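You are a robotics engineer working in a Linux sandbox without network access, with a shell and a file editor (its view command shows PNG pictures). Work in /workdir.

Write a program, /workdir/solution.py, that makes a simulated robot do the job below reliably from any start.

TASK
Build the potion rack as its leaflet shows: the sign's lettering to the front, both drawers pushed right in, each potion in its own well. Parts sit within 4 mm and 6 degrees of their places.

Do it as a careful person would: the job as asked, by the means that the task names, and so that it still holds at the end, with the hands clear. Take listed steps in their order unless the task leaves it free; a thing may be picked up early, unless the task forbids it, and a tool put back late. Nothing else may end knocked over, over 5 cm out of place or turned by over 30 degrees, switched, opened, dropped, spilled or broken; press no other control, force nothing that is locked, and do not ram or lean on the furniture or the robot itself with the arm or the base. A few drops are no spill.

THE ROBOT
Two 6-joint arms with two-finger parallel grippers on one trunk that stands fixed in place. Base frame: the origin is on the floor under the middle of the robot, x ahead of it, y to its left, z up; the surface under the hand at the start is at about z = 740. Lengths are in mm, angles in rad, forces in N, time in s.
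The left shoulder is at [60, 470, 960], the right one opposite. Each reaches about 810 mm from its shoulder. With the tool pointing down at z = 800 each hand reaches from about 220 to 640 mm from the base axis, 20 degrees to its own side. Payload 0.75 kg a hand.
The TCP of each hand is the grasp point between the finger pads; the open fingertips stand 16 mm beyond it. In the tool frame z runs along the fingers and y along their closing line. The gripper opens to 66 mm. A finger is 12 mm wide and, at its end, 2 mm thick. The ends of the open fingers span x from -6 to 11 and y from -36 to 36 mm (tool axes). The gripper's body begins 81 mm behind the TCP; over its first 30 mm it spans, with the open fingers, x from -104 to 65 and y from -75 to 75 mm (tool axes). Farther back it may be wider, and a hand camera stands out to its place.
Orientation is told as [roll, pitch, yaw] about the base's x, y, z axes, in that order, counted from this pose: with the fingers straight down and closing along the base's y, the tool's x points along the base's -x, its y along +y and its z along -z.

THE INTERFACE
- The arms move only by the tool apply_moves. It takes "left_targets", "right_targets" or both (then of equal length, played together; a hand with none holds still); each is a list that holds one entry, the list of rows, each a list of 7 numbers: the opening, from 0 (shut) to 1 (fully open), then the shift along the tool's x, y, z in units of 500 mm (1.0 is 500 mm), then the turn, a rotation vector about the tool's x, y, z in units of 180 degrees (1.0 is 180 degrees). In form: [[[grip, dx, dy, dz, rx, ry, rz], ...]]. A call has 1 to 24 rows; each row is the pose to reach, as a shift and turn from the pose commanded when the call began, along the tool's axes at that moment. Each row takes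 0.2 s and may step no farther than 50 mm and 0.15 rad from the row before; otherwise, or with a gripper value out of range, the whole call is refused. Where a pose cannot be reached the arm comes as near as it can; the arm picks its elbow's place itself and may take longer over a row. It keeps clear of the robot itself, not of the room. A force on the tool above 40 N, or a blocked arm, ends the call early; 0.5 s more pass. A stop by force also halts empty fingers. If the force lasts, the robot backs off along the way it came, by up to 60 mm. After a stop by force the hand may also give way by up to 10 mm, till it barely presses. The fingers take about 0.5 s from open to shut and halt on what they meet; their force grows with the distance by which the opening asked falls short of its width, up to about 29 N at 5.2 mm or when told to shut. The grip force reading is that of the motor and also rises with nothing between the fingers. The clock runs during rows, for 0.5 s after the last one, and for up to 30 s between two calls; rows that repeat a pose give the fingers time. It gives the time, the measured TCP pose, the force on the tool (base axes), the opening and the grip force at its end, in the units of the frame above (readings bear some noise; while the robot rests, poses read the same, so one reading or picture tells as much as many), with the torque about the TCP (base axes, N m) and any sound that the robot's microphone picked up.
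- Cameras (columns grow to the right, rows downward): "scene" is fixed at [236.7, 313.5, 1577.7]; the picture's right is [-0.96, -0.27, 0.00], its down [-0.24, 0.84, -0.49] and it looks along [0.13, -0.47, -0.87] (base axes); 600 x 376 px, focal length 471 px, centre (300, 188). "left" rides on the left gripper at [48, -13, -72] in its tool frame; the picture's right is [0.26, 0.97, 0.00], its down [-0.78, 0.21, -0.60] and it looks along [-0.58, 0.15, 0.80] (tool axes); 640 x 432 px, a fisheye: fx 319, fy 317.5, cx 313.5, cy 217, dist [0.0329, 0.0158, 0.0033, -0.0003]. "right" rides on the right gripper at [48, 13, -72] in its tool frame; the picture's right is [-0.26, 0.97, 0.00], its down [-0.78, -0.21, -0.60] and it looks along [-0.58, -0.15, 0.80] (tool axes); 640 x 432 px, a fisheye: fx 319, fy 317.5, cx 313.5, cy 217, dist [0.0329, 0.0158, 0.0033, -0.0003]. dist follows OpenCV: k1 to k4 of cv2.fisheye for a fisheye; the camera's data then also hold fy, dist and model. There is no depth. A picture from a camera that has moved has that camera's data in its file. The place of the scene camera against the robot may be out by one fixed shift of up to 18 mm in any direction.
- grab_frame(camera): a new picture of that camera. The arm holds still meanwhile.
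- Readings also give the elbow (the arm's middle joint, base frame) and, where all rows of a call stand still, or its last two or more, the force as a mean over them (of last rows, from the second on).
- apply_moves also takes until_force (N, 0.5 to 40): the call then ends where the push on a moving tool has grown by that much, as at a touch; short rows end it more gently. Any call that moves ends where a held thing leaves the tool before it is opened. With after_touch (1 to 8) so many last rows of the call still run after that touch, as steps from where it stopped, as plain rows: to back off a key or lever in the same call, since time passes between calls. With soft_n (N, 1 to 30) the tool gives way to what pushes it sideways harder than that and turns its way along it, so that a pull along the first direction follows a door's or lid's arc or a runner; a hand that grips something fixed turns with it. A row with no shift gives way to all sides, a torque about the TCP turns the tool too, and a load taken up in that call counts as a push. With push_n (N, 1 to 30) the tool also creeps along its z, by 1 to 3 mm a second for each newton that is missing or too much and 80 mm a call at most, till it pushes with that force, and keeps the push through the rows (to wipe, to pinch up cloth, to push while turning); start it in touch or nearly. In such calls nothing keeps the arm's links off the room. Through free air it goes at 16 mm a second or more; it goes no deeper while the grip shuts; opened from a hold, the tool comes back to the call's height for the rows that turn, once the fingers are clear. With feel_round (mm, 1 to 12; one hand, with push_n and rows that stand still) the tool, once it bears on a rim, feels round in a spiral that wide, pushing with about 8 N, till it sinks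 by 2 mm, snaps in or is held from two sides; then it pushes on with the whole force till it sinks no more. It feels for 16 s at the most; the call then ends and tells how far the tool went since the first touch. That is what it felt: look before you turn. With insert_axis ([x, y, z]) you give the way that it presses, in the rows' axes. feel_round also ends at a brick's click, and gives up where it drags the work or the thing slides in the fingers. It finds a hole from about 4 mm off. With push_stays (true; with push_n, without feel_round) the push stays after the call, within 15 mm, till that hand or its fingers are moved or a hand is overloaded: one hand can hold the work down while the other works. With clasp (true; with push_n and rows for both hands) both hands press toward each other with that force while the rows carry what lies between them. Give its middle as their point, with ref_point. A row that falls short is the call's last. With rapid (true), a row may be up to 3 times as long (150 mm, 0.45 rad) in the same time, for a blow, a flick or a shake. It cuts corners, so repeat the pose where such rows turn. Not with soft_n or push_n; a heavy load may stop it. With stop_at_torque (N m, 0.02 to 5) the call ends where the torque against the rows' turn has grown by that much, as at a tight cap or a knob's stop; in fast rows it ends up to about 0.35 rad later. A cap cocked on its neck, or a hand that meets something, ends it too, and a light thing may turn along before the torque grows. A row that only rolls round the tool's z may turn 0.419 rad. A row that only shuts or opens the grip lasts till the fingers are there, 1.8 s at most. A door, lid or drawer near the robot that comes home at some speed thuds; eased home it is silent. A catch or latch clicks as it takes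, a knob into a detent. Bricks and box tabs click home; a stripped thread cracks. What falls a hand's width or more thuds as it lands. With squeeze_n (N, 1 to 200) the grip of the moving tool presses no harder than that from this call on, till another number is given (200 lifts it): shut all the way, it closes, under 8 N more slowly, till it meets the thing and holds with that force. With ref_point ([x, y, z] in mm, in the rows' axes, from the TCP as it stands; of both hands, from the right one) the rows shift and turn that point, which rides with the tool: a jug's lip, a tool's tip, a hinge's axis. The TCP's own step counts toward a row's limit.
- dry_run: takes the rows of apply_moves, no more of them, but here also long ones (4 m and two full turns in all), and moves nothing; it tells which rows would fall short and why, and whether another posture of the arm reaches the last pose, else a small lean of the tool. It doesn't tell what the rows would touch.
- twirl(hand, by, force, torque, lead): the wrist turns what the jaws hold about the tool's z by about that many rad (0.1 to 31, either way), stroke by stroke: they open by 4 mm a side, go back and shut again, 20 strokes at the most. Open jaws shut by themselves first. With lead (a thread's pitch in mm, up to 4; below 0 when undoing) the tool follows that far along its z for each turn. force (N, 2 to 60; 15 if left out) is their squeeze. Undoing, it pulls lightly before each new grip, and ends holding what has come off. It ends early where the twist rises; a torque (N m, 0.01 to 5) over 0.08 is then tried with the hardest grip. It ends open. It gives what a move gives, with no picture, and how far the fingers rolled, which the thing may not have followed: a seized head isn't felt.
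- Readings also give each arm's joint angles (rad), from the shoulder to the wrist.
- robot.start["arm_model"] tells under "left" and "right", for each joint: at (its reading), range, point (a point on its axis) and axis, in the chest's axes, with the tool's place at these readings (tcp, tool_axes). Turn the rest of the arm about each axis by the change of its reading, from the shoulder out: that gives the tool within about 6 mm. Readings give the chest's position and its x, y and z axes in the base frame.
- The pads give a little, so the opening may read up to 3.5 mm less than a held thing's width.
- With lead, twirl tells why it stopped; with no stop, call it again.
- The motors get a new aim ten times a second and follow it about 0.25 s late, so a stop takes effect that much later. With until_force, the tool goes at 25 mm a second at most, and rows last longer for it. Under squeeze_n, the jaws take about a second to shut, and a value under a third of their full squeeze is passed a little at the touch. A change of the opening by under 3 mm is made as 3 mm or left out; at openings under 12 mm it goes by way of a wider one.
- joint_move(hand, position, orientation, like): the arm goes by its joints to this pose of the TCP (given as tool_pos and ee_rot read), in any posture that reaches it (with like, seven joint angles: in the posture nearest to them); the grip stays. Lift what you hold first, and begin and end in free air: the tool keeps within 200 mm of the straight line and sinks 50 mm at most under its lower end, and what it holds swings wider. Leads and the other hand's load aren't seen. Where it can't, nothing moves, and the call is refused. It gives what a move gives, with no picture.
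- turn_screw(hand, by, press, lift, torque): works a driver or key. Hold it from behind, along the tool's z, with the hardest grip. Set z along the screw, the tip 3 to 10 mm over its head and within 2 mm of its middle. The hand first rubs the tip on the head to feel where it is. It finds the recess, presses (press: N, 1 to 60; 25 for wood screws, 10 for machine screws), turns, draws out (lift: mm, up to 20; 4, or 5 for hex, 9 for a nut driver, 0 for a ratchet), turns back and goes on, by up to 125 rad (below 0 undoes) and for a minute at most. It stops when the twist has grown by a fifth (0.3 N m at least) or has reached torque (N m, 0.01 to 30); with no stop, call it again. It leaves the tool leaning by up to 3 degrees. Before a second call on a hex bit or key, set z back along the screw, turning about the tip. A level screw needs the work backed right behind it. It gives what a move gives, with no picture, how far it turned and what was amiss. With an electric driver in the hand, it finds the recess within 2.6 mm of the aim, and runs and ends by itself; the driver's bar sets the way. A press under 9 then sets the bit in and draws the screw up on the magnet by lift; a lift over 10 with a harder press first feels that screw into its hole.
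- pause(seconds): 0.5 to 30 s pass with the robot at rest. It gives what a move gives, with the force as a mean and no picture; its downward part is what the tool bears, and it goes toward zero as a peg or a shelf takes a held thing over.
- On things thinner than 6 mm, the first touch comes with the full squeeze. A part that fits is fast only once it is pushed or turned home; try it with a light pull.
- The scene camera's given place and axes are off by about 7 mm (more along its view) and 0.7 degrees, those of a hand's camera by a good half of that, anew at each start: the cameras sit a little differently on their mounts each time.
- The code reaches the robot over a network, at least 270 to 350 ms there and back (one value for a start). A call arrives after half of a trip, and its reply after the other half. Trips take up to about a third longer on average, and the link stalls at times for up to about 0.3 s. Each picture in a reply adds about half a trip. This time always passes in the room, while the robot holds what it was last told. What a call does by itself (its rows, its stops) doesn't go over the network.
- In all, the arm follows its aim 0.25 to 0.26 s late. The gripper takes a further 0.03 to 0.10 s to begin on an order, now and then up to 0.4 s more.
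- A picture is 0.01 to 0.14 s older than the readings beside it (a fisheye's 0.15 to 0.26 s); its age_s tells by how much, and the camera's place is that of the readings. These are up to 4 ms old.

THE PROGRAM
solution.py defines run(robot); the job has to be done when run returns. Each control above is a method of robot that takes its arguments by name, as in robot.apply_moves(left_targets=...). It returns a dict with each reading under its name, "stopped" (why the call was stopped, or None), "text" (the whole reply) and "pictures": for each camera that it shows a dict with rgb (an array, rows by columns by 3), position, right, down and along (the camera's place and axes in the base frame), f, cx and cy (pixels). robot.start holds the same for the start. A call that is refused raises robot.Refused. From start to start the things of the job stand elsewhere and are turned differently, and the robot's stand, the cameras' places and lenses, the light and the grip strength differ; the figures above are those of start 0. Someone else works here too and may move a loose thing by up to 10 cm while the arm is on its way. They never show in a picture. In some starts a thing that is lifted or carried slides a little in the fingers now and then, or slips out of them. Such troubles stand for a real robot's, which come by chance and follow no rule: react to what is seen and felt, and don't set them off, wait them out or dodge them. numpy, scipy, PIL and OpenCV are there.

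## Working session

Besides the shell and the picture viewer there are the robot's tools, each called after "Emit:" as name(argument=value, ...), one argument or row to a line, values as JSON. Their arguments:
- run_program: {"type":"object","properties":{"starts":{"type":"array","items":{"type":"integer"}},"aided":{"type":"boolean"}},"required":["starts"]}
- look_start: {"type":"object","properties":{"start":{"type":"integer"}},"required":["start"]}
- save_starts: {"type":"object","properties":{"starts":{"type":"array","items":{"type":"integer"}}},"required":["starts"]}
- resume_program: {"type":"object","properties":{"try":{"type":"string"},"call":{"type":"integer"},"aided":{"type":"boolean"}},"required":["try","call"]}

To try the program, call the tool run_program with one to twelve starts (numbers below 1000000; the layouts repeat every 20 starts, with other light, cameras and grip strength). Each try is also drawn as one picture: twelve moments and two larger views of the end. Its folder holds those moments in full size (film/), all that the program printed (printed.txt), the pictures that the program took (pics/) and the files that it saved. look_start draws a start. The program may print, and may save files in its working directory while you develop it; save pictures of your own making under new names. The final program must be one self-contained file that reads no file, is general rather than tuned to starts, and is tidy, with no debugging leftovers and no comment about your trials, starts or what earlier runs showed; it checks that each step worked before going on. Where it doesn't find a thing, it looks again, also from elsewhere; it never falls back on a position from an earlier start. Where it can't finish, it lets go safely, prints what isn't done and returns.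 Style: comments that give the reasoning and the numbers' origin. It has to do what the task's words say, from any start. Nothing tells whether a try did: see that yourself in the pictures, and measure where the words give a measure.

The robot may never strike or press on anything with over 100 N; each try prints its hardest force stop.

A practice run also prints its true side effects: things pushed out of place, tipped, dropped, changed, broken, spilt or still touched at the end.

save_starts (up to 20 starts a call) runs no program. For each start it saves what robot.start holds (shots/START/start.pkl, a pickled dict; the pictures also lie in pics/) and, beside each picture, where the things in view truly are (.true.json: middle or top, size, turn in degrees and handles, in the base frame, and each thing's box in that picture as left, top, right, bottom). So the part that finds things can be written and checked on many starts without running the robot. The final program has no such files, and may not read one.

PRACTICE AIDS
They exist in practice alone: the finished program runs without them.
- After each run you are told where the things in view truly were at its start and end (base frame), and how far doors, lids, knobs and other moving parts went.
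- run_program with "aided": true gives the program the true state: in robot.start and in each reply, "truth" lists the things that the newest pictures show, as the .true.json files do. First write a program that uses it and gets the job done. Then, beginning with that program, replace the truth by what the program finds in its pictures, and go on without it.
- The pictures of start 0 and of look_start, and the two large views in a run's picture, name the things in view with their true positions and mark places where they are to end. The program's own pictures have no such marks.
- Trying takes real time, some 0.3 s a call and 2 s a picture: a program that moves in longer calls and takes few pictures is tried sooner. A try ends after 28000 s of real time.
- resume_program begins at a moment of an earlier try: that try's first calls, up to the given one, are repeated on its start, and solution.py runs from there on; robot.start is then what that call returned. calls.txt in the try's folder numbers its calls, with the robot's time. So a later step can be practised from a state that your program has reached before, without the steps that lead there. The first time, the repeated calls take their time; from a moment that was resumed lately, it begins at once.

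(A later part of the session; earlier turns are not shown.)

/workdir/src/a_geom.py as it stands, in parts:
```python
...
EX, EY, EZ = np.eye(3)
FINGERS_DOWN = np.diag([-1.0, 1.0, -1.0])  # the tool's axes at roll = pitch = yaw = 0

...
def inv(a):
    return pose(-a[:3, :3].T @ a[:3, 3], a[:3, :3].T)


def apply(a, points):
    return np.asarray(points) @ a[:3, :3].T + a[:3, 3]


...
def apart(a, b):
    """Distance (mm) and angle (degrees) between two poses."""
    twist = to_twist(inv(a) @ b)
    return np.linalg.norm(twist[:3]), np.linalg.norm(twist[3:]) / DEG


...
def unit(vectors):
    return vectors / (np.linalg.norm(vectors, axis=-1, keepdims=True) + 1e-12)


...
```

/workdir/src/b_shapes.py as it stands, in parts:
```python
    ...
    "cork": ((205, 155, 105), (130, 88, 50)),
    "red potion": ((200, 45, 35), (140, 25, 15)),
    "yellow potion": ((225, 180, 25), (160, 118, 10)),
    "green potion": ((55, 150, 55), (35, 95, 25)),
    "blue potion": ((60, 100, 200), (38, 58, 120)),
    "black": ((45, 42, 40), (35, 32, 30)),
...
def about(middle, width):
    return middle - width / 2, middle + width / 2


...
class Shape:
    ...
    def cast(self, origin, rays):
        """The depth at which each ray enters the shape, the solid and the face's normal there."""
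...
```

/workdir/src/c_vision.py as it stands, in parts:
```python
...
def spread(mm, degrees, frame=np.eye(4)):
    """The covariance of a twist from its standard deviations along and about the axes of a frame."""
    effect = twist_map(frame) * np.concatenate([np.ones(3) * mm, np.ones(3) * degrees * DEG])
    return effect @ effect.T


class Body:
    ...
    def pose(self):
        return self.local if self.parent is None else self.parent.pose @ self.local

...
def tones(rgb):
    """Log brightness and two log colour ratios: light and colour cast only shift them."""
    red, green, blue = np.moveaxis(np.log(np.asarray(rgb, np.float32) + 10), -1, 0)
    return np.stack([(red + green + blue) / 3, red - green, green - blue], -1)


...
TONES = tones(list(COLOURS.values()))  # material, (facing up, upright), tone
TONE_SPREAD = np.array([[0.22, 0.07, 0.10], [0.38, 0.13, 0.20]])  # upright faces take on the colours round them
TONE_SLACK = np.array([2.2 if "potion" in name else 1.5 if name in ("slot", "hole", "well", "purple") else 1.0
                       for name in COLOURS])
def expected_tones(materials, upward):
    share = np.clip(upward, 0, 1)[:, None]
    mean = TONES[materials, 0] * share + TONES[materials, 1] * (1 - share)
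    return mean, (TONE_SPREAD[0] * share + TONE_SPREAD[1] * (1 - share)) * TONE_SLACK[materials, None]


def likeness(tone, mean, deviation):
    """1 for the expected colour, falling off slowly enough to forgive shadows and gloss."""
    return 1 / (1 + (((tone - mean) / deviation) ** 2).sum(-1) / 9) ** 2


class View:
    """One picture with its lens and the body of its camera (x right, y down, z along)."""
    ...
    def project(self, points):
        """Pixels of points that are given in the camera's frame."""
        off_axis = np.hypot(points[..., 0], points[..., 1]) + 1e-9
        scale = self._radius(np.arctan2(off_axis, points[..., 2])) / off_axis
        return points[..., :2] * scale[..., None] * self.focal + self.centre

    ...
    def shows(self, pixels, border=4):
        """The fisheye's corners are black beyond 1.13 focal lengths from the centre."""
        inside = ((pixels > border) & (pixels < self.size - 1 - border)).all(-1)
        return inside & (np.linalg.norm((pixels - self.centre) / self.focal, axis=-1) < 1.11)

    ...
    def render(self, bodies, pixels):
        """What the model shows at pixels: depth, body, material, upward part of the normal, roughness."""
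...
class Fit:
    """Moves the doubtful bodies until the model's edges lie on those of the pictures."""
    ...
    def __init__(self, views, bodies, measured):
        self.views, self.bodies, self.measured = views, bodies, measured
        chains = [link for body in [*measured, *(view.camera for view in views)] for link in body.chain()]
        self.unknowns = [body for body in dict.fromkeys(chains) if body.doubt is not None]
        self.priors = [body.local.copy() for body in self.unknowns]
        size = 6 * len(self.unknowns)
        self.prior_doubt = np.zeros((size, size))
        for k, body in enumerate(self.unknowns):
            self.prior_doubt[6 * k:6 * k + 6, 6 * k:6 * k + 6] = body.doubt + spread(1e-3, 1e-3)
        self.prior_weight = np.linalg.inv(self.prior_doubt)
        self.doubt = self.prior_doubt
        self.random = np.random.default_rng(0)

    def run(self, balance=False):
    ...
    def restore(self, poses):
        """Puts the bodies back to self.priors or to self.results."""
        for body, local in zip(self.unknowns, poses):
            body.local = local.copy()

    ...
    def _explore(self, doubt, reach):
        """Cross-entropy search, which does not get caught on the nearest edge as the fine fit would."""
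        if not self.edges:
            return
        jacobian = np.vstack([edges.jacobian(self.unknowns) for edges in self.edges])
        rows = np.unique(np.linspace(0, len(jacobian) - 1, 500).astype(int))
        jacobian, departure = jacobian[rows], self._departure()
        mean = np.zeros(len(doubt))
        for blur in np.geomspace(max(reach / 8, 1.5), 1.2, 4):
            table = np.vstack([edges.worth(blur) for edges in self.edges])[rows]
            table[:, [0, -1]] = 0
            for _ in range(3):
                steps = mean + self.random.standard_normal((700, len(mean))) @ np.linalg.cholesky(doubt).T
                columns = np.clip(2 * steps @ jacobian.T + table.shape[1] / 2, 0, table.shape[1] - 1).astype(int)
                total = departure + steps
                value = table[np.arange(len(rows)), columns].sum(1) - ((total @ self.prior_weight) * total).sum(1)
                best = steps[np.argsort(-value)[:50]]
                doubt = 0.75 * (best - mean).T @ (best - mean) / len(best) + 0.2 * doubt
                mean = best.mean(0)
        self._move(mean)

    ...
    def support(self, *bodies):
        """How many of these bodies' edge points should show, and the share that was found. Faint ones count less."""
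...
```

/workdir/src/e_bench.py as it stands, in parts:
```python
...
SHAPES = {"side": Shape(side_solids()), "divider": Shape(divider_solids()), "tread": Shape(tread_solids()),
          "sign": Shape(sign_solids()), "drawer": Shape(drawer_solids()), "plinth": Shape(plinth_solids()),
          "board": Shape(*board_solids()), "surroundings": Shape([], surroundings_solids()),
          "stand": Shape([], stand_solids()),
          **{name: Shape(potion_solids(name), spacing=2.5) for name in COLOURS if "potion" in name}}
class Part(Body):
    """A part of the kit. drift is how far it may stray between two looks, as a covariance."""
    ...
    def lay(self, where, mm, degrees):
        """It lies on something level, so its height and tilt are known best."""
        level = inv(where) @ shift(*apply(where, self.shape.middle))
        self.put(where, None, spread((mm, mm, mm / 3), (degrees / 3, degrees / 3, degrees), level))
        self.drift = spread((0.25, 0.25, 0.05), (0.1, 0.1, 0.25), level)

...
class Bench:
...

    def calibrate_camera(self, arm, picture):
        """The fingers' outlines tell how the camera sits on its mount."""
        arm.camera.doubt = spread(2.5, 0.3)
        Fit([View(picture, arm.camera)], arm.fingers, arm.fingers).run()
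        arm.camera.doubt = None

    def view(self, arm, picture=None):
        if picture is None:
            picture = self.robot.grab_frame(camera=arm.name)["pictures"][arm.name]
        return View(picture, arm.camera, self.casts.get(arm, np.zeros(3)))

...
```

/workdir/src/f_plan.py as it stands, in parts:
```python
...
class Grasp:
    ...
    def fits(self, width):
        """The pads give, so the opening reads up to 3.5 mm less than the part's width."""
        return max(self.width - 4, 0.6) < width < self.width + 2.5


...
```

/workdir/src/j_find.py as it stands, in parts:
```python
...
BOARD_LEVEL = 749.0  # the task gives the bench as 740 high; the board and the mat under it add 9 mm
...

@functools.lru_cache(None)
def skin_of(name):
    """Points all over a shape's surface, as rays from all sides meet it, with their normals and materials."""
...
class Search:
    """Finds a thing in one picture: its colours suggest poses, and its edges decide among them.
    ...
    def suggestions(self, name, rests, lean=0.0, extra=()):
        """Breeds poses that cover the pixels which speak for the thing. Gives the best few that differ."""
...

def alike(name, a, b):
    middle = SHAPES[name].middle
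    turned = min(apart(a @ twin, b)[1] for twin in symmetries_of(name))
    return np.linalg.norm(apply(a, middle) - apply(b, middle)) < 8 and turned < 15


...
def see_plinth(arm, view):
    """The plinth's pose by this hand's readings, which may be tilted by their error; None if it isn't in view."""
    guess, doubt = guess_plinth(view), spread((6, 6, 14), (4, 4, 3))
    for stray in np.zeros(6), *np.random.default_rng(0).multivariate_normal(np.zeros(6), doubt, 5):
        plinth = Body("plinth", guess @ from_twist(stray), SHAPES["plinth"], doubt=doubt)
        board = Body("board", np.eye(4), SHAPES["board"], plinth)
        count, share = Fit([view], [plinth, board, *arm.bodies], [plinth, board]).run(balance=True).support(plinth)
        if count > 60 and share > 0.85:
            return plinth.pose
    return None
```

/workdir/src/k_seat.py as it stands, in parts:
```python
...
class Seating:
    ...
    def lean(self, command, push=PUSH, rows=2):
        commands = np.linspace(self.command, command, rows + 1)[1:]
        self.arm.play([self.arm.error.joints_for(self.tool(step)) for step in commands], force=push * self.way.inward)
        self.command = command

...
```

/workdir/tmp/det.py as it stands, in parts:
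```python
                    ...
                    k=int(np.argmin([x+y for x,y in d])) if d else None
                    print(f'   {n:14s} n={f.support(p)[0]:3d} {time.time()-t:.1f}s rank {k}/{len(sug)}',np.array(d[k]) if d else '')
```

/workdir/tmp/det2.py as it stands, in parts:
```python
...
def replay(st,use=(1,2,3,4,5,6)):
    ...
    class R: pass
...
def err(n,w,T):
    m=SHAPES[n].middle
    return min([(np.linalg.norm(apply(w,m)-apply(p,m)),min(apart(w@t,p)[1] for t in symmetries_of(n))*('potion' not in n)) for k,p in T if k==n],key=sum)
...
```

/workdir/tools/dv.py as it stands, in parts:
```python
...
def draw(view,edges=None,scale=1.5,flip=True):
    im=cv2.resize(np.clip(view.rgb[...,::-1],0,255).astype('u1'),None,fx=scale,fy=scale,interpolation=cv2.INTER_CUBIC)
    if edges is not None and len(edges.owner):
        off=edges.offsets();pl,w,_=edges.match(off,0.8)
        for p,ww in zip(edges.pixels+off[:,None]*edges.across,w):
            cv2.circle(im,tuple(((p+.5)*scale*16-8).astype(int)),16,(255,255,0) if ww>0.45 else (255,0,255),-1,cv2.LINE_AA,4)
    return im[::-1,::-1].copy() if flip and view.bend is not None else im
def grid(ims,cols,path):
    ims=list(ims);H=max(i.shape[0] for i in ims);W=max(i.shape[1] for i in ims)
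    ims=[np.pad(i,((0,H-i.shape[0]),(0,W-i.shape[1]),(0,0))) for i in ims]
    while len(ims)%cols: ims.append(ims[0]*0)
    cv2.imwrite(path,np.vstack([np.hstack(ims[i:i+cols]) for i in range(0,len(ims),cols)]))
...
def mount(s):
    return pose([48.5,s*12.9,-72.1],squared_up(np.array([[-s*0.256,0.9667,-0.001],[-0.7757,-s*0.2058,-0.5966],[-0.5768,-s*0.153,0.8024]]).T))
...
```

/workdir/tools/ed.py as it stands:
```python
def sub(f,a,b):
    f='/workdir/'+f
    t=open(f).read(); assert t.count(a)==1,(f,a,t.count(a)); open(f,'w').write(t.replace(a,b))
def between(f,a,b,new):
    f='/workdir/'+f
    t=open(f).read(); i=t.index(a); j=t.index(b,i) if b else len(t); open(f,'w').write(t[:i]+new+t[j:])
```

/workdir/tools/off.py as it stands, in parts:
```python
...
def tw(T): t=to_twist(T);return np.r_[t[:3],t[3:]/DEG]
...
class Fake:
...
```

View /workdir/tmp/o.png

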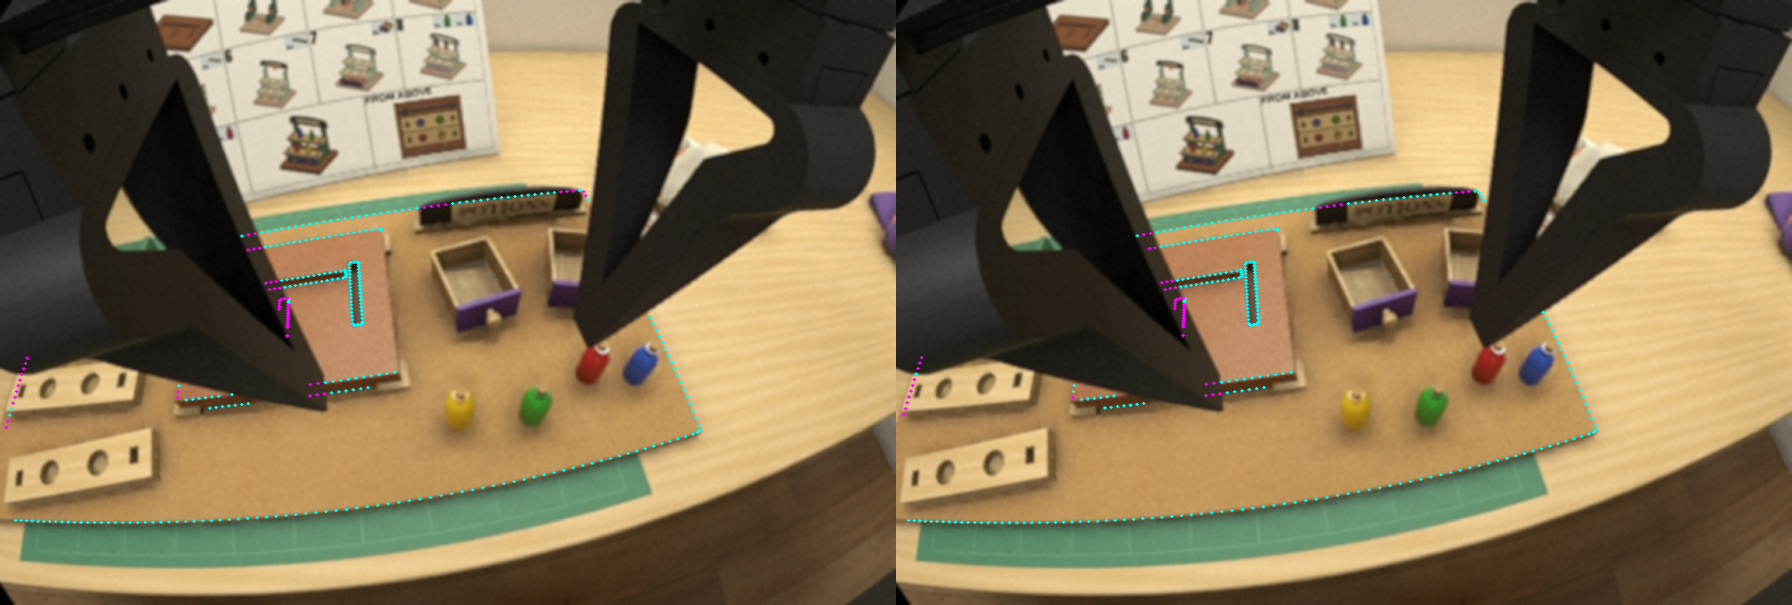

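```bash
cd /workdir; cat > tmp/cal.py <<'E'
from off import *
from dv import draw,grid
ims=[]
for st in range(20):
    b=Bench(Fake(st));s=f'{st:2d}'
    for a in b.arms:
        pic=b.robot.start['pictures'][a.name];c0=a.camera.local.copy();a.camera.doubt=spread(2.5,.3)
        f=Fit([View(pic,a.camera)],a.fingers,a.fingers).run(balance=True)
        sup=[f.support(x) for x in a.fingers]
        s+=f' {a.name[0]} {sup[0][0]},{sup[0][1]:.2f} {sup[1][0]},{sup[1][1]:.2f} {tw(inv(c0)@a.camera.local).round(1)}'.ljust(62)
        if min(x[1] for x in sup)<0.7: ims.append(draw(f.views[0],f.edges[0],1))
    print(s)
grid(ims[:6],3,'tmp/o.png')
E
./py tmp/cal.py
```

```text
 0 l 44,0.93 45,1.00 [ 0.3 -1.5 -3.3  0.1  0.1  0.3]             r 45,0.98 44,0.98 [ 2.2  0.7  0.7 -0.1  0.1  0.2]            
 1 l 44,0.98 45,1.00 [1.  2.9 2.6 0.3 0.  0.1]                   r 45,1.00 45,1.00 [-5.2  0.2  6.9  0.  -0.1  0.3]            
 2 l 44,0.91 45,1.00 [ 1.8  0.8 -0.9 -0.1  0.2 -0.3]             r 45,1.00 44,1.00 [ 1.9 -2.  -8.7  0.1  0.  -0.2]            
 3 l 44,0.98 45,1.00 [ 3.8  5.8  1.6 -0.2  0.   0.4]             r 45,1.00 44,1.00 [-0.1 -0.8 -4.7  0.   0.   0.4]            
 4 l 44,1.00 45,1.00 [-1.4  0.1 -2.5 -0.  -0.   0.1]             r 45,0.98 44,0.98 [ 0.3 -1.5 -2.6  0.1  0.   0. ]            
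 5 l 44,0.95 45,1.00 [-0.5  2.8  4.4 -0.   0.  -0.1]             r 45,0.93 44,1.00 [ 0.8 -1.1 -4.8 -0.1  0.  -0.1]            
 6 l 44,0.98 45,1.00 [-0.5 -0.1 -4.   0.1  0.2 -0.4]             r 45,1.00 44,0.80 [-2.6 -3.1 -3.5 -0.1  0.2 -0.9]            
 7 l 44,1.00 45,1.00 [ 2.6  1.   1.3 -0.   0.1 -0.4]             r 45,0.98 44,1.00 [ 0.1  0.6 -0.7 -0.2  0.1  0. ]            
 8 l 44,0.98 45,1.00 [-0.   2.7 -0.3  0.1  0.1 -0.1]             r 45,1.00 44,1.00 [-4.6  1.6 -1.9  0.1 -0.2 -0. ]            
 9 l 44,1.00 45,1.00 [ 1.1  2.1  5.6 -0.  -0.  -0.1]             r 45,1.00 44,1.00 [-1.8  0.3  5.2 -0.1 -0.1 -0.1]            
10 l 44,1.00 45,1.00 [-2.1 -1.1  6.4  0.  -0.   0.1]             r 45,1.00 44,1.00 [ 1.3  3.8  3.  -0.3  0.1 -0.3]            
11 l 44,0.93 45,1.00 [ 0.2 -1.1 -2.2 -0.1 -0.1  0.1]             r 45,1.00 44,0.98 [ 1.9 -4.2  1.3 -0.   0.1  0. ]            
12 l 44,0.95 45,1.00 [-4.5 -2.5  0.5  0.  -0.1  0.1]             r 45,1.00 44,1.00 [-2.4 -0.5  1.  -0.1 -0.1 -0.2]            
13 l 44,1.00 45,1.00 [ 1.5  0.6 -0.7 -0.   0.1  0.1]             r 45,0.98 44,1.00 [-1.5 -0.7 -3.8 -0.2  0.1 -0.1]            
14 l 44,0.98 45,1.00 [ 2.1 -3.5 -2.7  0.2  0.1 -0.3]             r 45,0.96 44,0.95 [-4.9  3.7  2.9 -0.2 -0.2 -0.3]            
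15 l 44,0.98 45,1.00 [ 3.2  0.4  3.8  0.   0.2 -0.4]             r 45,1.00 44,0.80 [-2.8  2.1 -2.3 -0.3  0.3 -1. ]            
16 l 44,0.77 45,1.00 [ 1.4 -5.7 -4.8  0.  -0.2  0.7]             r 45,0.98 44,1.00 [-4.  -3.   1.7  0.  -0.1 -0.6]            
17 l 44,1.00 45,1.00 [ 0.6  0.2 -1.8  0.   0.1 -0.3]             r 45,1.00 44,1.00 [-0.5  0.5 -7.3  0.1  0.   0.1]            
18 l 45,0.96 45,1.00 [ 2.8  1.4  6.8 -0.1  0.1 -0. ]             r 45,1.00 44,0.98 [ 1.9  1.4  3.7 -0.3  0.1 -0.3]            
19 l 44,0.77 45,1.00 [ 1.   0.2 -0.6 -0.1 -0.2  0.6]             r 45,1.00 44,1.00 [ 3.6  2.  -0.4  0.1  0.1 -0. ]            Traceback (most recent call last):
  File "/workdir/tmp/cal.py", line 13, in <module>
    grid(ims[:6],3,'tmp/o.png')
    ~~~~^^^^^^^^^^^^^^^^^^^^^^^
  File "/workdir/tools/dv.py", line 13, in grid
    ims=list(ims);H=max(i.shape[0] for i in ims);W=max(i.shape[1] for i in ims)
                    ~~~^^^^^^^^^^^^^^^^^^^^^^^^^
ValueError: max() iterable argument is empty
```

View /workdir/tmp/o.png

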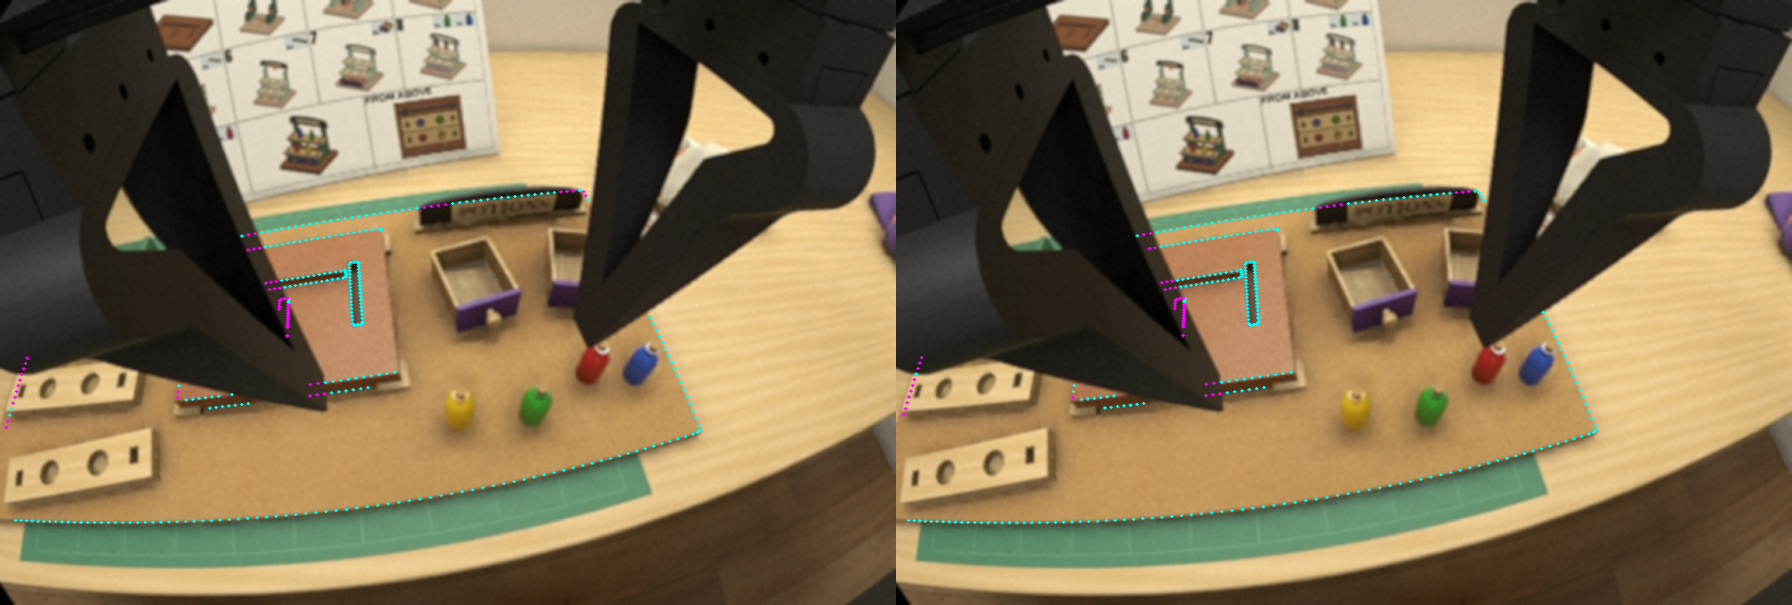

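```bash
cd /workdir; ./py - <<'E'
from ed import *
sub('src/c_vision.py','''        self.doubt = self.prior_doubt
        self.random = np.random.default_rng(0)
''','''        self.doubt = self.prior_doubt
''')
sub('src/c_vision.py','self.random.standard_normal','RANDOM.standard_normal')
sub('src/a_geom.py','FINGERS_DOWN = np.diag','RANDOM = np.random.default_rng(0)\nFINGERS_DOWN = np.diag')
between('src/e_bench.py','    def calibrate_camera','    def view(','''    def calibrate_camera(self, arm, picture):
        """The fingers' outlines tell how the camera sits on its mount. A crease can pass for one, hence the tries."""
        arm.camera.doubt, tries = spread((2.7, 2.7, 4.2), 0.3), []
        for _ in range(8):
            fit = Fit([View(picture, arm.camera)], arm.fingers, arm.fingers).run()
            tries.append((fit.support(*arm.fingers)[1], arm.camera.local))
            fit.restore(fit.priors)
        arm.camera.local, arm.camera.doubt = max(tries, key=lambda one: one[0])[1], None

''')
E
grep -n "def view" src/e_bench.py
cat > tmp/cal.py <<'E'
from off import *
F=[];old=Fit.run
def run(self,**k): old(self,**k);F.append((self.support(*self.bodies)[1],self.unknowns[0].local));return self
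Fit.run=run
for st in range(20):
    b=Bench(Fake(st));s=f'{st:2d}'
    for a in b.arms:
        pic=b.robot.start['pictures'][a.name];c0=a.camera.local.copy();F.clear();b.calibrate_camera(a,pic)
        best=max(x[0] for x in F);good=sum(apart(x[1],a.camera.local)[0]<0.5 for x in F)
        s+=f' {a.name[0]} {best:.2f} agree {good} {tw(inv(c0)@a.camera.local).round(1)}'.ljust(58)
    print(s)
E
time ./py tmp/cal.py
```

```text
89:    def view(self, arm, picture=None):
 0 l 0.97 agree 8 [ 0.3 -1.5 -3.3  0.1  0.1  0.3]            r 0.98 agree 8 [ 2.2  0.7  0.7 -0.1  0.1  0.2]           
 1 l 0.99 agree 8 [1.  2.9 2.7 0.3 0.  0.1]                  r 1.00 agree 8 [-5.2  0.2  6.9  0.  -0.1  0.3]           
 2 l 0.96 agree 8 [ 1.8  0.8 -0.9 -0.1  0.2 -0.3]            r 1.00 agree 8 [ 1.9 -2.  -8.8  0.1  0.  -0.2]           
 3 l 0.99 agree 8 [ 3.8  5.9  1.7 -0.2  0.   0.4]            r 1.00 agree 8 [-0.2 -0.8 -4.7  0.   0.   0.4]           
 4 l 1.00 agree 8 [-1.4  0.1 -2.5 -0.  -0.   0.1]            r 0.98 agree 8 [ 0.3 -1.5 -2.6  0.1  0.   0. ]           
 5 l 0.98 agree 8 [-0.5  2.8  4.4 -0.   0.1 -0.1]            r 0.97 agree 8 [ 0.7 -1.1 -4.8 -0.1  0.  -0.1]           
 6 l 0.99 agree 8 [-0.5 -0.1 -4.   0.1  0.2 -0.4]            r 1.00 agree 6 [  0.   -1.1 -11.1   0.1  -0.    0.1]     
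 7 l 1.00 agree 8 [ 2.6  1.   1.3 -0.   0.1 -0.4]            r 0.99 agree 8 [ 0.1  0.6 -0.7 -0.2  0.1  0. ]           
 8 l 0.99 agree 8 [-0.   2.8 -0.3  0.1  0.1 -0.1]            r 1.00 agree 8 [-4.6  1.6 -1.9  0.1 -0.1 -0. ]           
 9 l 1.00 agree 8 [ 1.1  2.1  5.6 -0.  -0.  -0.1]            r 1.00 agree 8 [-1.8  0.3  5.2 -0.1 -0.1 -0.1]           
10 l 1.00 agree 8 [-2.1 -1.1  6.4 -0.  -0.   0.1]            r 1.00 agree 8 [ 1.3  3.8  3.  -0.3  0.1 -0.3]           
11 l 0.97 agree 8 [ 0.2 -1.1 -2.2 -0.1 -0.2  0.1]            r 0.99 agree 8 [ 1.9 -4.2  1.3 -0.   0.1  0. ]           
12 l 0.98 agree 8 [-4.6 -2.5  0.5  0.  -0.1  0.1]            r 1.00 agree 8 [-2.4 -0.5  1.  -0.1 -0.1 -0.2]           
13 l 1.00 agree 8 [ 1.5  0.6 -0.7 -0.   0.1  0.1]            r 0.99 agree 8 [-1.5 -0.7 -3.9 -0.2  0.1 -0.1]           
14 l 0.99 agree 8 [ 2.1 -3.5 -2.7  0.2  0.1 -0.3]            r 0.96 agree 8 [-4.9  3.7  2.9 -0.2 -0.2 -0.3]           
15 l 0.99 agree 8 [ 3.2  0.4  3.8  0.   0.2 -0.4]            r 1.00 agree 8 [ -0.1   4.4 -10.6  -0.1   0.1  -0. ]     
16 l 1.00 agree 8 [ -1.1  -3.9 -11.6   0.2   0.   -0.3]      r 0.99 agree 8 [-4.  -3.   1.7  0.  -0.1 -0.6]           
17 l 1.00 agree 8 [ 0.6  0.2 -1.8  0.   0.1 -0.3]            r 1.00 agree 8 [-0.5  0.6 -7.3  0.1  0.   0.1]           
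18 l 0.98 agree 8 [ 2.8  1.4  6.8 -0.   0.1 -0. ]            r 0.99 agree 8 [ 2.   1.4  3.7 -0.3  0.1 -0.3]           
19 l 1.00 agree 8 [-1.5  2.2 -7.6  0.1  0.  -0.3]            r 1.00 agree 8 [ 3.6  2.  -0.4  0.1  0.  -0. ]           
real	0m12.941s
user	0m12.376s
sys	0m0.414s
```

```bash
cd /workdir; sed -i 's/spread((2.7, 2.7, 4.2), 0.3)/spread((2.8, 2.8, 5.5), 0.3)/' src/e_bench.py
cat > tmp/det3.py <<'E'
from det2 import *
NAMES=['red potion','yellow potion','green potion','blue potion','drawer','side','divider','sign','tread']
for st in map(int,sys.argv[1:]):
    b,views,T=replay(st,(1,4))
    SS=[Search(v,b.things,BOARD_LEVEL) for v in views]
    for n in NAMES:
        s=f'  {n[:8]:8s}';t=time.time()
        for k,S in enumerate(SS):
            s+=f' |v{k}'
            for w in S.suggestions(n,[np.eye(4)])[:4]:
                p=Part(n);p.lay(w,4,6);f=Fit(views,b.things+[p],[p]).run();c,sh=f.support(p);e=err(n,p.pose,T);f.restore(f.priors)
                good=e[0]<3 and e[1]<4
                s+=f' {"*" if good else ""}{sh:.2f}/{c}'
        print(s,f'{time.time()-t:.0f}s')
E
cd tmp; sed -i "s#f'runs/#f'/workdir/runs/#" det2.py; cd ..; PYTHONPATH=tmp ./py tmp/det3.py 4 6 2>&1 | cut -c1-250; cat py
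```

```text
Traceback (most recent call last):
  File "/workdir/tmp/det3.py", line 1, in <module>
    from det2 import *
  File "/workdir/tmp/det2.py", line 1, in <module>
    from off import *
  File "/workdir/tools/off.py", line 4, in <module>
    exec(f'from {mod} import *')
    ~~~~^^^^^^^^^^^^^^^^^^^^^^^^
  File "<string>", line 1, in <module>
  File "/workdir/src/l_job.py", line 1, in <module>
    from k_seat import *
  File "/workdir/src/k_seat.py", line 1, in <module>
    from j_find import *
  File "/workdir/src/j_find.py", line 1, in <module>
    from i_act import *
  File "/workdir/src/i_act.py", line 1, in <module>
    from h_places import *
  File "/workdir/src/h_places.py", line 1, in <module>
    from g_route import *
  File "/workdir/src/g_route.py", line 1, in <module>
    from f_plan import *
  File "/workdir/src/f_plan.py", line 1, in <module>
    from e_bench import *
  File "/workdir/src/e_bench.py", line 1, in <module>
    from d_arm import *
  File "/workdir/src/d_arm.py", line 1, in <module>
    from c_vision import *
  File "/workdir/src/c_vision.py", line 1, in <module>
    from b_shapes import *
  File "/workdir/src/b_shapes.py", line 1, in <module>
    from a_geom import *
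  File "/workdir/src/a_geom.py", line 4, in <module>
    import cv2
ModuleNotFoundError: No module named 'cv2'
#!/bin/bash
PYTHONPATH=$PYTHONPATH:/workdir/tools:/workdir OMP_NUM_THREADS=1 OPENBLAS_NUM_THREADS=1 exec python3 "$@"
```

```bash
cd /workdir; ./py tmp/det3.py 4 6 2>&1 | cut -c1-250
```

```text
4  0.98/0.81 3,0.2 | 1.00/0.96 6,0.3 | [-7.   2.4 -0.5 -0.3]
  red poti |v0 *0.97/74 |v1 |v2 |v3 *0.97/68 2s
  yellow p |v0 *0.95/88 |v1 |v2 |v3 *0.94/105 2s
  green po |v0 *0.89/67 |v1 |v2 |v3 *0.91/66 2s
  blue pot |v0 *0.92/61 0.92/55 |v1 0.32/75 0.22/114 0.29/99 0.25/85 |v2 |v3 0.34/110 0.37/102 0.26/108 0.29/104 3s
  drawer   |v0 *0.97/254 0.09/171 0.03/196 0.35/276 |v1 0.04/306 0.07/241 0.03/223 0.02/241 |v2 0.02/283 0.04/281 0.07/247 0.04/272 |v3 *0.96/138 0.06/186 0.10/98 0.33/298 5s
  side     |v0 0.36/171 0.22/153 |v1 *0.74/269 0.51/291 0.30/261 0.18/208 |v2 0.22/225 0.19/206 0.20/219 0.16/243 |v3 0.32/200 0.41/228 3s
  divider  |v0 0.33/54 0.32/85 0.38/75 0.31/74 |v1 0.25/148 0.27/117 0.28/121 0.26/140 |v2 0.22/108 0.42/109 0.16/81 0.44/113 |v3 0.21/105 0.26/119 0.22/111 0.27/122 3s
  sign     |v0 *0.97/312 0.94/197 0.78/334 0.81/220 |v1 |v2 0.22/353 0.19/84 0.21/341 0.12/290 |v3 *0.97/312 0.79/340 3s
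  tread    |v0 *0.96/388 0.10/128 *1.00/141 0.08/164 |v1 *0.96/388 0.29/407 0.31/392 *1.00/141 |v2 *0.96/388 0.30/408 0.31/393 0.33/395 |v3 0.44/131 0.47/129 4s
6  0.98/0.84 2,0.0 | 1.00/0.96 8,1.2 | [ 0.7 -4.  -0.4  0.9]
  red poti |v0 *0.94/61 |v1 |v2 |v3 *0.93/57 2s
  yellow p |v0 *0.96/121 |v1 |v2 *0.97/117 *0.97/121 *0.96/129 *0.97/126 |v3 *0.97/125 3s
  green po |v0 *0.71/59 |v1 |v2 |v3 2s
  blue pot |v0 *0.95/81 *0.94/79 |v1 0.29/99 0.35/102 0.39/109 |v2 0.36/95 0.33/87 0.27/105 0.23/92 |v3 *0.94/83 *0.95/79 3s
  drawer   |v0 0.39/263 0.39/315 0.07/236 0.41/261 |v1 0.05/188 0.05/186 0.12/199 0.08/186 |v2 0.04/206 0.04/185 0.05/188 0.05/189 |v3 0.36/285 0.30/299 0.44/250 0.35/325 4s
  side     |v0 0.28/174 0.36/128 0.42/109 0.27/184 |v1 *0.72/266 0.43/302 0.17/275 0.16/242 |v2 0.17/262 0.17/248 0.15/248 0.13/269 |v3 0.22/296 0.15/289 0.21/317 4s
  divider  |v0 0.39/76 0.32/77 0.32/69 0.31/123 |v1 0.22/108 0.22/101 0.19/122 0.27/132 |v2 0.17/133 0.22/91 0.11/133 0.02/93 |v3 0.26/159 0.26/173 0.29/154 0.23/132 4s
  sign     |v0 *0.83/300 0.61/306 0.57/174 0.39/198 |v1 0.14/232 |v2 0.11/256 0.18/400 0.25/334 0.25/238 |v3 *0.83/300 *0.83/300 3s
  tread    |v0 0.27/249 0.31/133 0.17/203 0.35/284 |v1 *0.96/361 *0.98/312 *0.98/312 *0.96/359 |v2 *0.96/361 *0.98/312 0.32/367 0.31/377 |v3 0.15/315 0.24/359 0.27/404 0.24/361 5s
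```

```bash
cd /workdir; ./py - <<'E'
from ed import *
between('src/j_find.py','@functools.lru_cache(None)\ndef skin_of','def alike','''BEARINGS = unit(RANDOM.normal(size=(400, 3)))


@functools.lru_cache(None)
def skin_of(name):
    """Points spread evenly over a shape, their normals and materials, and the area that each shows to each bearing."""
    shape, found = SHAPES[name], []
    for eye in shape.middle + 2000 * BEARINGS[:100]:
        rays = unit(shape.middle + RANDOM.uniform(-1, 1, (80, 3)) * shape.radius - eye)
        depth, solid, normal = shape.cast(eye, rays)
        found.append(np.column_stack([eye + rays * np.minimum(depth, 1e6)[:, None], normal, shape.materials[solid]])[depth < np.inf])
    found = RANDOM.permutation(np.vstack(found))[:200]
    points, normals = found[:, :3], found[:, 3:6]
    free = np.array([shape.cast(point + 0.1 * normal, BEARINGS)[0] == np.inf for point, normal in zip(points, normals)])
    area = np.maximum(normals @ BEARINGS.T, 0) * free
    return points, normals, found[:, 6].astype(int), (area / (area.mean(1, keepdims=True) + 0.03)).T


class Clues:
    """What the colours of one picture, at half its size, tell about things that aren't known yet."""

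    def __init__(self, view, known):
        self.view, coarse = view, view.rgb[::2, ::2]
        self.width, self.pixels = coarse.shape[1], 2.0 * np.indices(coarse.shape[:2])[::-1].reshape(2, -1).T
        self.rays, self.tone = view.rays(self.pixels), tones(coarse).reshape(-1, 3) - view.cast
        self.fits = np.array([[likeness(self.tone, mean, deviation * slack) for mean, deviation in zip(means, TONE_SPREAD)]
                              for means, slack in zip(TONES, TONE_SLACK)], np.float32)
        # A pixel speaks for a part as far as it fits that part better than what else could be there:
        # a known thing, or else the colour that prevails round about.
        prevailing = tones(cv2.medianBlur(np.clip(coarse, 0, 255).astype(np.uint8), 61)).reshape(-1, 3) - view.cast
        self.explained, self.depth = likeness(self.tone, prevailing, TONE_SPREAD[0]), np.full(len(self.tone), np.inf)
        self.explain(known)

    def explain(self, bodies):
        depth, _, material, upward, _ = self.view.render(bodies, self.pixels)
        nearer = depth < self.depth
        self.depth[nearer] = depth[nearer]
        self.explained[nearer] = likeness(self.tone, *expected_tones(material, upward))[nearer]
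        self.explained = np.where(self.view.shows(self.pixels), np.maximum(self.explained, 0.3), 1)

    def promising_rays(self, name, count):
        promise = np.maximum(self.fits[np.unique(SHAPES[name].materials)].max((0, 1)) - self.explained, 0) ** 3
        promise = promise * (self.rays[:, 2] < -0.2) + 1e-12
        return self.rays[RANDOM.choice(len(promise), count, p=promise / promise.sum())]

    def rate(self, name, axes, origins):
        """The evidence that the thing would account for in each pose, weighted by its share of the picture."""
        points, normals, materials, areas = skin_of(name)
        eye = self.view.camera.pose
        sight = points @ (eye[:3, :3].T @ axes).transpose(0, 2, 1) + apply(inv(eye), origins)[:, None]
        distance, pixels = np.linalg.norm(sight, axis=2), self.view.project(sight)
        shown = self.view.shows(pixels)
        index = (pixels * shown[..., None] / 2 + 0.5).astype(int) @ (1, self.width)
        shown &= distance < self.depth[index] + 10
        bearing = (((eye[:3, 3] - origins)[:, None] @ axes)[:, 0] - SHAPES[name].middle) @ BEARINGS.T
        evidence = self.fits[materials, (axes[:, 2] @ normals.T < 0.7).astype(int), index] - self.explained[index]
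        return (areas[bearing.argmax(1)] * shown * evidence / distance).sum(1)


class Search:
    """Finds parts in a few pictures: their colours suggest poses, and their edges decide among them.

    A guess is a row of: resting face, x and y of the middle, yaw, and two angles of lean.
    """

    def __init__(self, views, known):
        self.views, self.known, self.clues = views, list(known), [Clues(view, known) for view in views]
        # The heights of the broad surfaces on which a part could have come to rest, on a 5 mm grid.
        grid = np.stack([*np.mgrid[0:800:5, -700:700:5], np.full((160, 280), BOARD_LEVEL - 9)], -1).reshape(-1, 3)
        eye, heights = np.array([400, 0, 1e4]), grid[:, 2]
        for body in known:
            reach = body.shape.cast(apply(inv(body.pose), eye), unit(grid - eye) @ body.pose[:3, :3])[0]
            heights = np.maximum(heights, eye[2] + reach * unit(grid - eye)[:, 2])
        self.levels = cv2.morphologyEx(heights.reshape(160, 280), cv2.MORPH_OPEN, np.ones((9, 9)))

    def _poses(self, shape, rests, guesses):
        axes = Rotation.from_euler("zxy", guesses[:, 3:]).as_matrix() @ rests[guesses[:, 0].astype(int)]
        cells = np.clip((guesses[:, 1:3] + (0, 700)) / 5 + 0.5, 0, (159, 279)).astype(int)
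        lowest = (axes[:, 2] @ (shape.corners - shape.middle).T).min(1)
        return axes, np.column_stack([guesses[:, 1:3], self.levels[cells[:, 0], cells[:, 1]] - lowest]) - axes @ shape.middle

    def _first_guesses(self, name, rests, lean, clues, count):
        """Each one puts some point of the thing on some promising pixel."""
        rays, eye = clues.promising_rays(name, count), clues.view.camera.pose[:3, 3]
        guesses = np.column_stack([RANDOM.integers(len(rests), size=count), np.zeros((count, 2)),
                                   RANDOM.uniform(-np.pi, np.pi, count), RANDOM.normal(0, lean, (count, 2))])
        points = RANDOM.choice(skin_of(name)[0], count)[..., None]
        for _ in range(3):
            axes, origins = self._poses(SHAPES[name], rests, guesses)
            at = origins + (axes @ points)[..., 0]
            guesses[:, 1:3] += (eye + rays * (at[:, 2:] - eye[2]) / np.minimum(rays[:, 2:], -0.2) - at)[:, :2]
        return guesses

    def suggestions(self, name, rests, lean):
        """Breeds poses that cover the pixels which speak for the thing. Gives the best few that differ."""
        shape, rests = SHAPES[name], np.array(rests)[:, :3, :3]
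        guesses = np.vstack([self._first_guesses(name, rests, lean, clues, 1000) for clues in self.clues for _ in rests])
        for scale in 1, 0.7, 0.5, 0.3, 0.2, 0.1, 0:
            axes, origins = self._poses(shape, rests, guesses)
            values = np.concatenate([sum(clues.rate(name, axes[k:k + 500], origins[k:k + 500]) for clues in self.clues)
                                     for k in range(0, len(guesses), 500)])
            order = np.argsort(-values)
            niches = np.round(guesses[order, :4] / (1, 15 + shape.radius / 2, 15 + shape.radius / 2, 0.8))
            best = order[np.sort(np.unique(niches, axis=0, return_index=True)[1])[:int(15 + 45 * scale)]]
            steps = RANDOM.normal(0, (0, shape.radius / 6, shape.radius / 6, 0.25, lean / 2, lean / 2), (25, len(best), 6))
            guesses = (guesses[best] + steps * scale * (np.arange(25) > 0)[:, None, None]).reshape(-1, 6)
        kept = []
        for k in best[values[best] > 0]:
            if not any(alike(name, pose(origins[k], axes[k]), other) for other in kept):
                kept.append(pose(origins[k], axes[k]))
        return kept[:6]

    def add(self, part):
        self.known.append(part)
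        for clues in self.clues:
            clues.explain([part])


''')
sub('src/j_find.py','*np.random.default_rng(0).multivariate_normal','*RANDOM.multivariate_normal')
E
grep -n "^def alike" src/j_find.py
cat > tmp/det3.py <<'E'
from det2 import *
NAMES=['red potion','yellow potion','green potion','blue potion','drawer','drawer','side','side','divider','sign','tread','tread']
for st in map(int,sys.argv[1:]):
    b,views,T=replay(st,(1,4));t=time.time()
    S=Search(views,b.things);s=f'init {time.time()-t:.0f}s'
    for n in NAMES:
        s+=f'\n  {n[:8]:8s}';t=time.time();R=[]
        for w in S.suggestions(n,[np.eye(4)],0):
            p=Part(n);p.lay(w,5,9);f=Fit(views,S.known+[p],[p]).run();c,sh=f.support(p);e=err(n,p.pose,T);R.append((sh,p.pose));f.restore(f.priors)
            good=e[0]<3 and e[1]<4;e=err(n,w,T)
            s+=f' {"*" if good else ""}{sh:.2f}/{c}({e[0]:.0f},{e[1]:.0f})'
        if R:
            sh,w=max(R,key=lambda r:r[0]);p.lay(w,1,1)
            if sh>0.6: S.add(p)
        s+=f' {time.time()-t:.1f}s'
    print(s)
E
./py tmp/det3.py 4 6 2>&1 | cut -c1-250
```

```text
133:def alike(name, a, b):
4  0.98/0.81 3,0.2 | 1.00/0.96 6,0.3 | [-7.1  2.3 -0.4 -0.3]
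init 1s
  red poti *0.97/69(2,0) 1.7s
  yellow p *0.98/93(0,0) 2.0s
  green po *0.85/56(1,0) 1.7s
  blue pot *0.95/52(1,0) 0.91/55(10,0) 0.29/103(352,0) 1.8s
  drawer   0.58/236(234,134) 0.44/283(218,82) 0.40/262(226,110) 0.07/237(431,90) 0.11/140(413,170) 0.47/312(252,95) 2.4s
  drawer   *0.97/254(1,0) 0.59/233(232,132) 0.44/276(218,82) 0.47/248(227,98) 0.11/131(414,170) 0.48/246(218,101) 1.8s
  side     *0.74/267(3,2) 0.34/305(12,22) 0.23/202(47,50) 0.19/226(35,56) 0.28/269(26,29) 0.21/213(49,24) 2.7s
  side     *0.80/239(9,19) 0.20/171(49,51) 0.37/123(54,70) 0.21/155(51,24) 0.41/157(37,45) 0.17/113(30,69) 2.2s
  divider  0.25/110(286,89) 0.40/74(429,80) 0.27/115(304,89) 0.32/122(313,79) 0.29/124(309,84) 0.35/72(407,83) 1.3s
  sign     *0.97/312(3,1) 0.94/197(4,180) *0.96/313(17,2) 0.32/343(123,50) 0.30/336(119,52) 0.25/323(104,54) 2.6s
  tread    *0.96/388(2,0) *1.00/141(0,0) 0.29/405(29,1) 0.34/395(53,0) 0.24/261(60,48) 2.4s
  tread    *0.96/388(2,0) 0.30/379(35,5) 0.34/395(62,1) 0.09/177(265,62) 0.16/195(282,64) 0.11/185(232,34) 1.4s
6  0.98/0.84 2,0.0 | 1.00/0.96 8,1.2 | [ 0.7 -4.  -0.4  0.9]
init 1s
  red poti *0.94/60(2,0) 0.8s
  yellow p *0.96/97(1,0) *0.96/94(9,0) 0.9s
  green po *0.72/60(2,0) 0.9s
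  blue pot *0.95/79(1,0) 1.2s
  drawer   *0.94/257(1,5) 0.04/226(431,138) 0.05/226(446,92) 0.04/223(435,111) 0.03/229(436,67) 0.06/204(436,87) 1.9s
  drawer   0.04/206(436,132) 0.05/207(448,89) 0.01/192(421,111) 0.02/208(437,69) 0.13/206(437,85) 0.02/160(429,131) 1.4s
  side     0.27/236(43,38) *0.72/268(3,4) 0.19/241(47,51) 0.20/264(51,26) *0.74/267(12,24) 0.36/266(29,34) 1.5s
  side     *0.79/267(5,3) 0.17/180(52,27) 0.18/194(51,52) 0.23/156(57,74) 0.22/198(42,39) 0.16/207(39,64) 1.6s
  divider  0.39/77(257,74) 0.36/66(260,74) 0.36/78(254,83) 0.35/76(258,75) 0.27/89(258,86) 0.36/72(263,67) 1.1s
  sign     *0.85/294(3,1) *0.84/292(13,0) 0.76/170(2,178) 0.78/169(15,177) 0.18/66(479,150) 0.25/62(484,150) 1.4s
  tread    *0.96/361(2,0) *0.98/312(1,1) 0.34/372(29,1) 0.38/331(52,45) *0.96/357(11,11) *0.96/359(9,16) 1.9s
  tread    *0.96/360(1,1) 0.35/371(29,3) *0.96/358(11,8) 0.34/274(216,4) *0.96/357(13,16) 0.37/275(228,9) 1.8s
```

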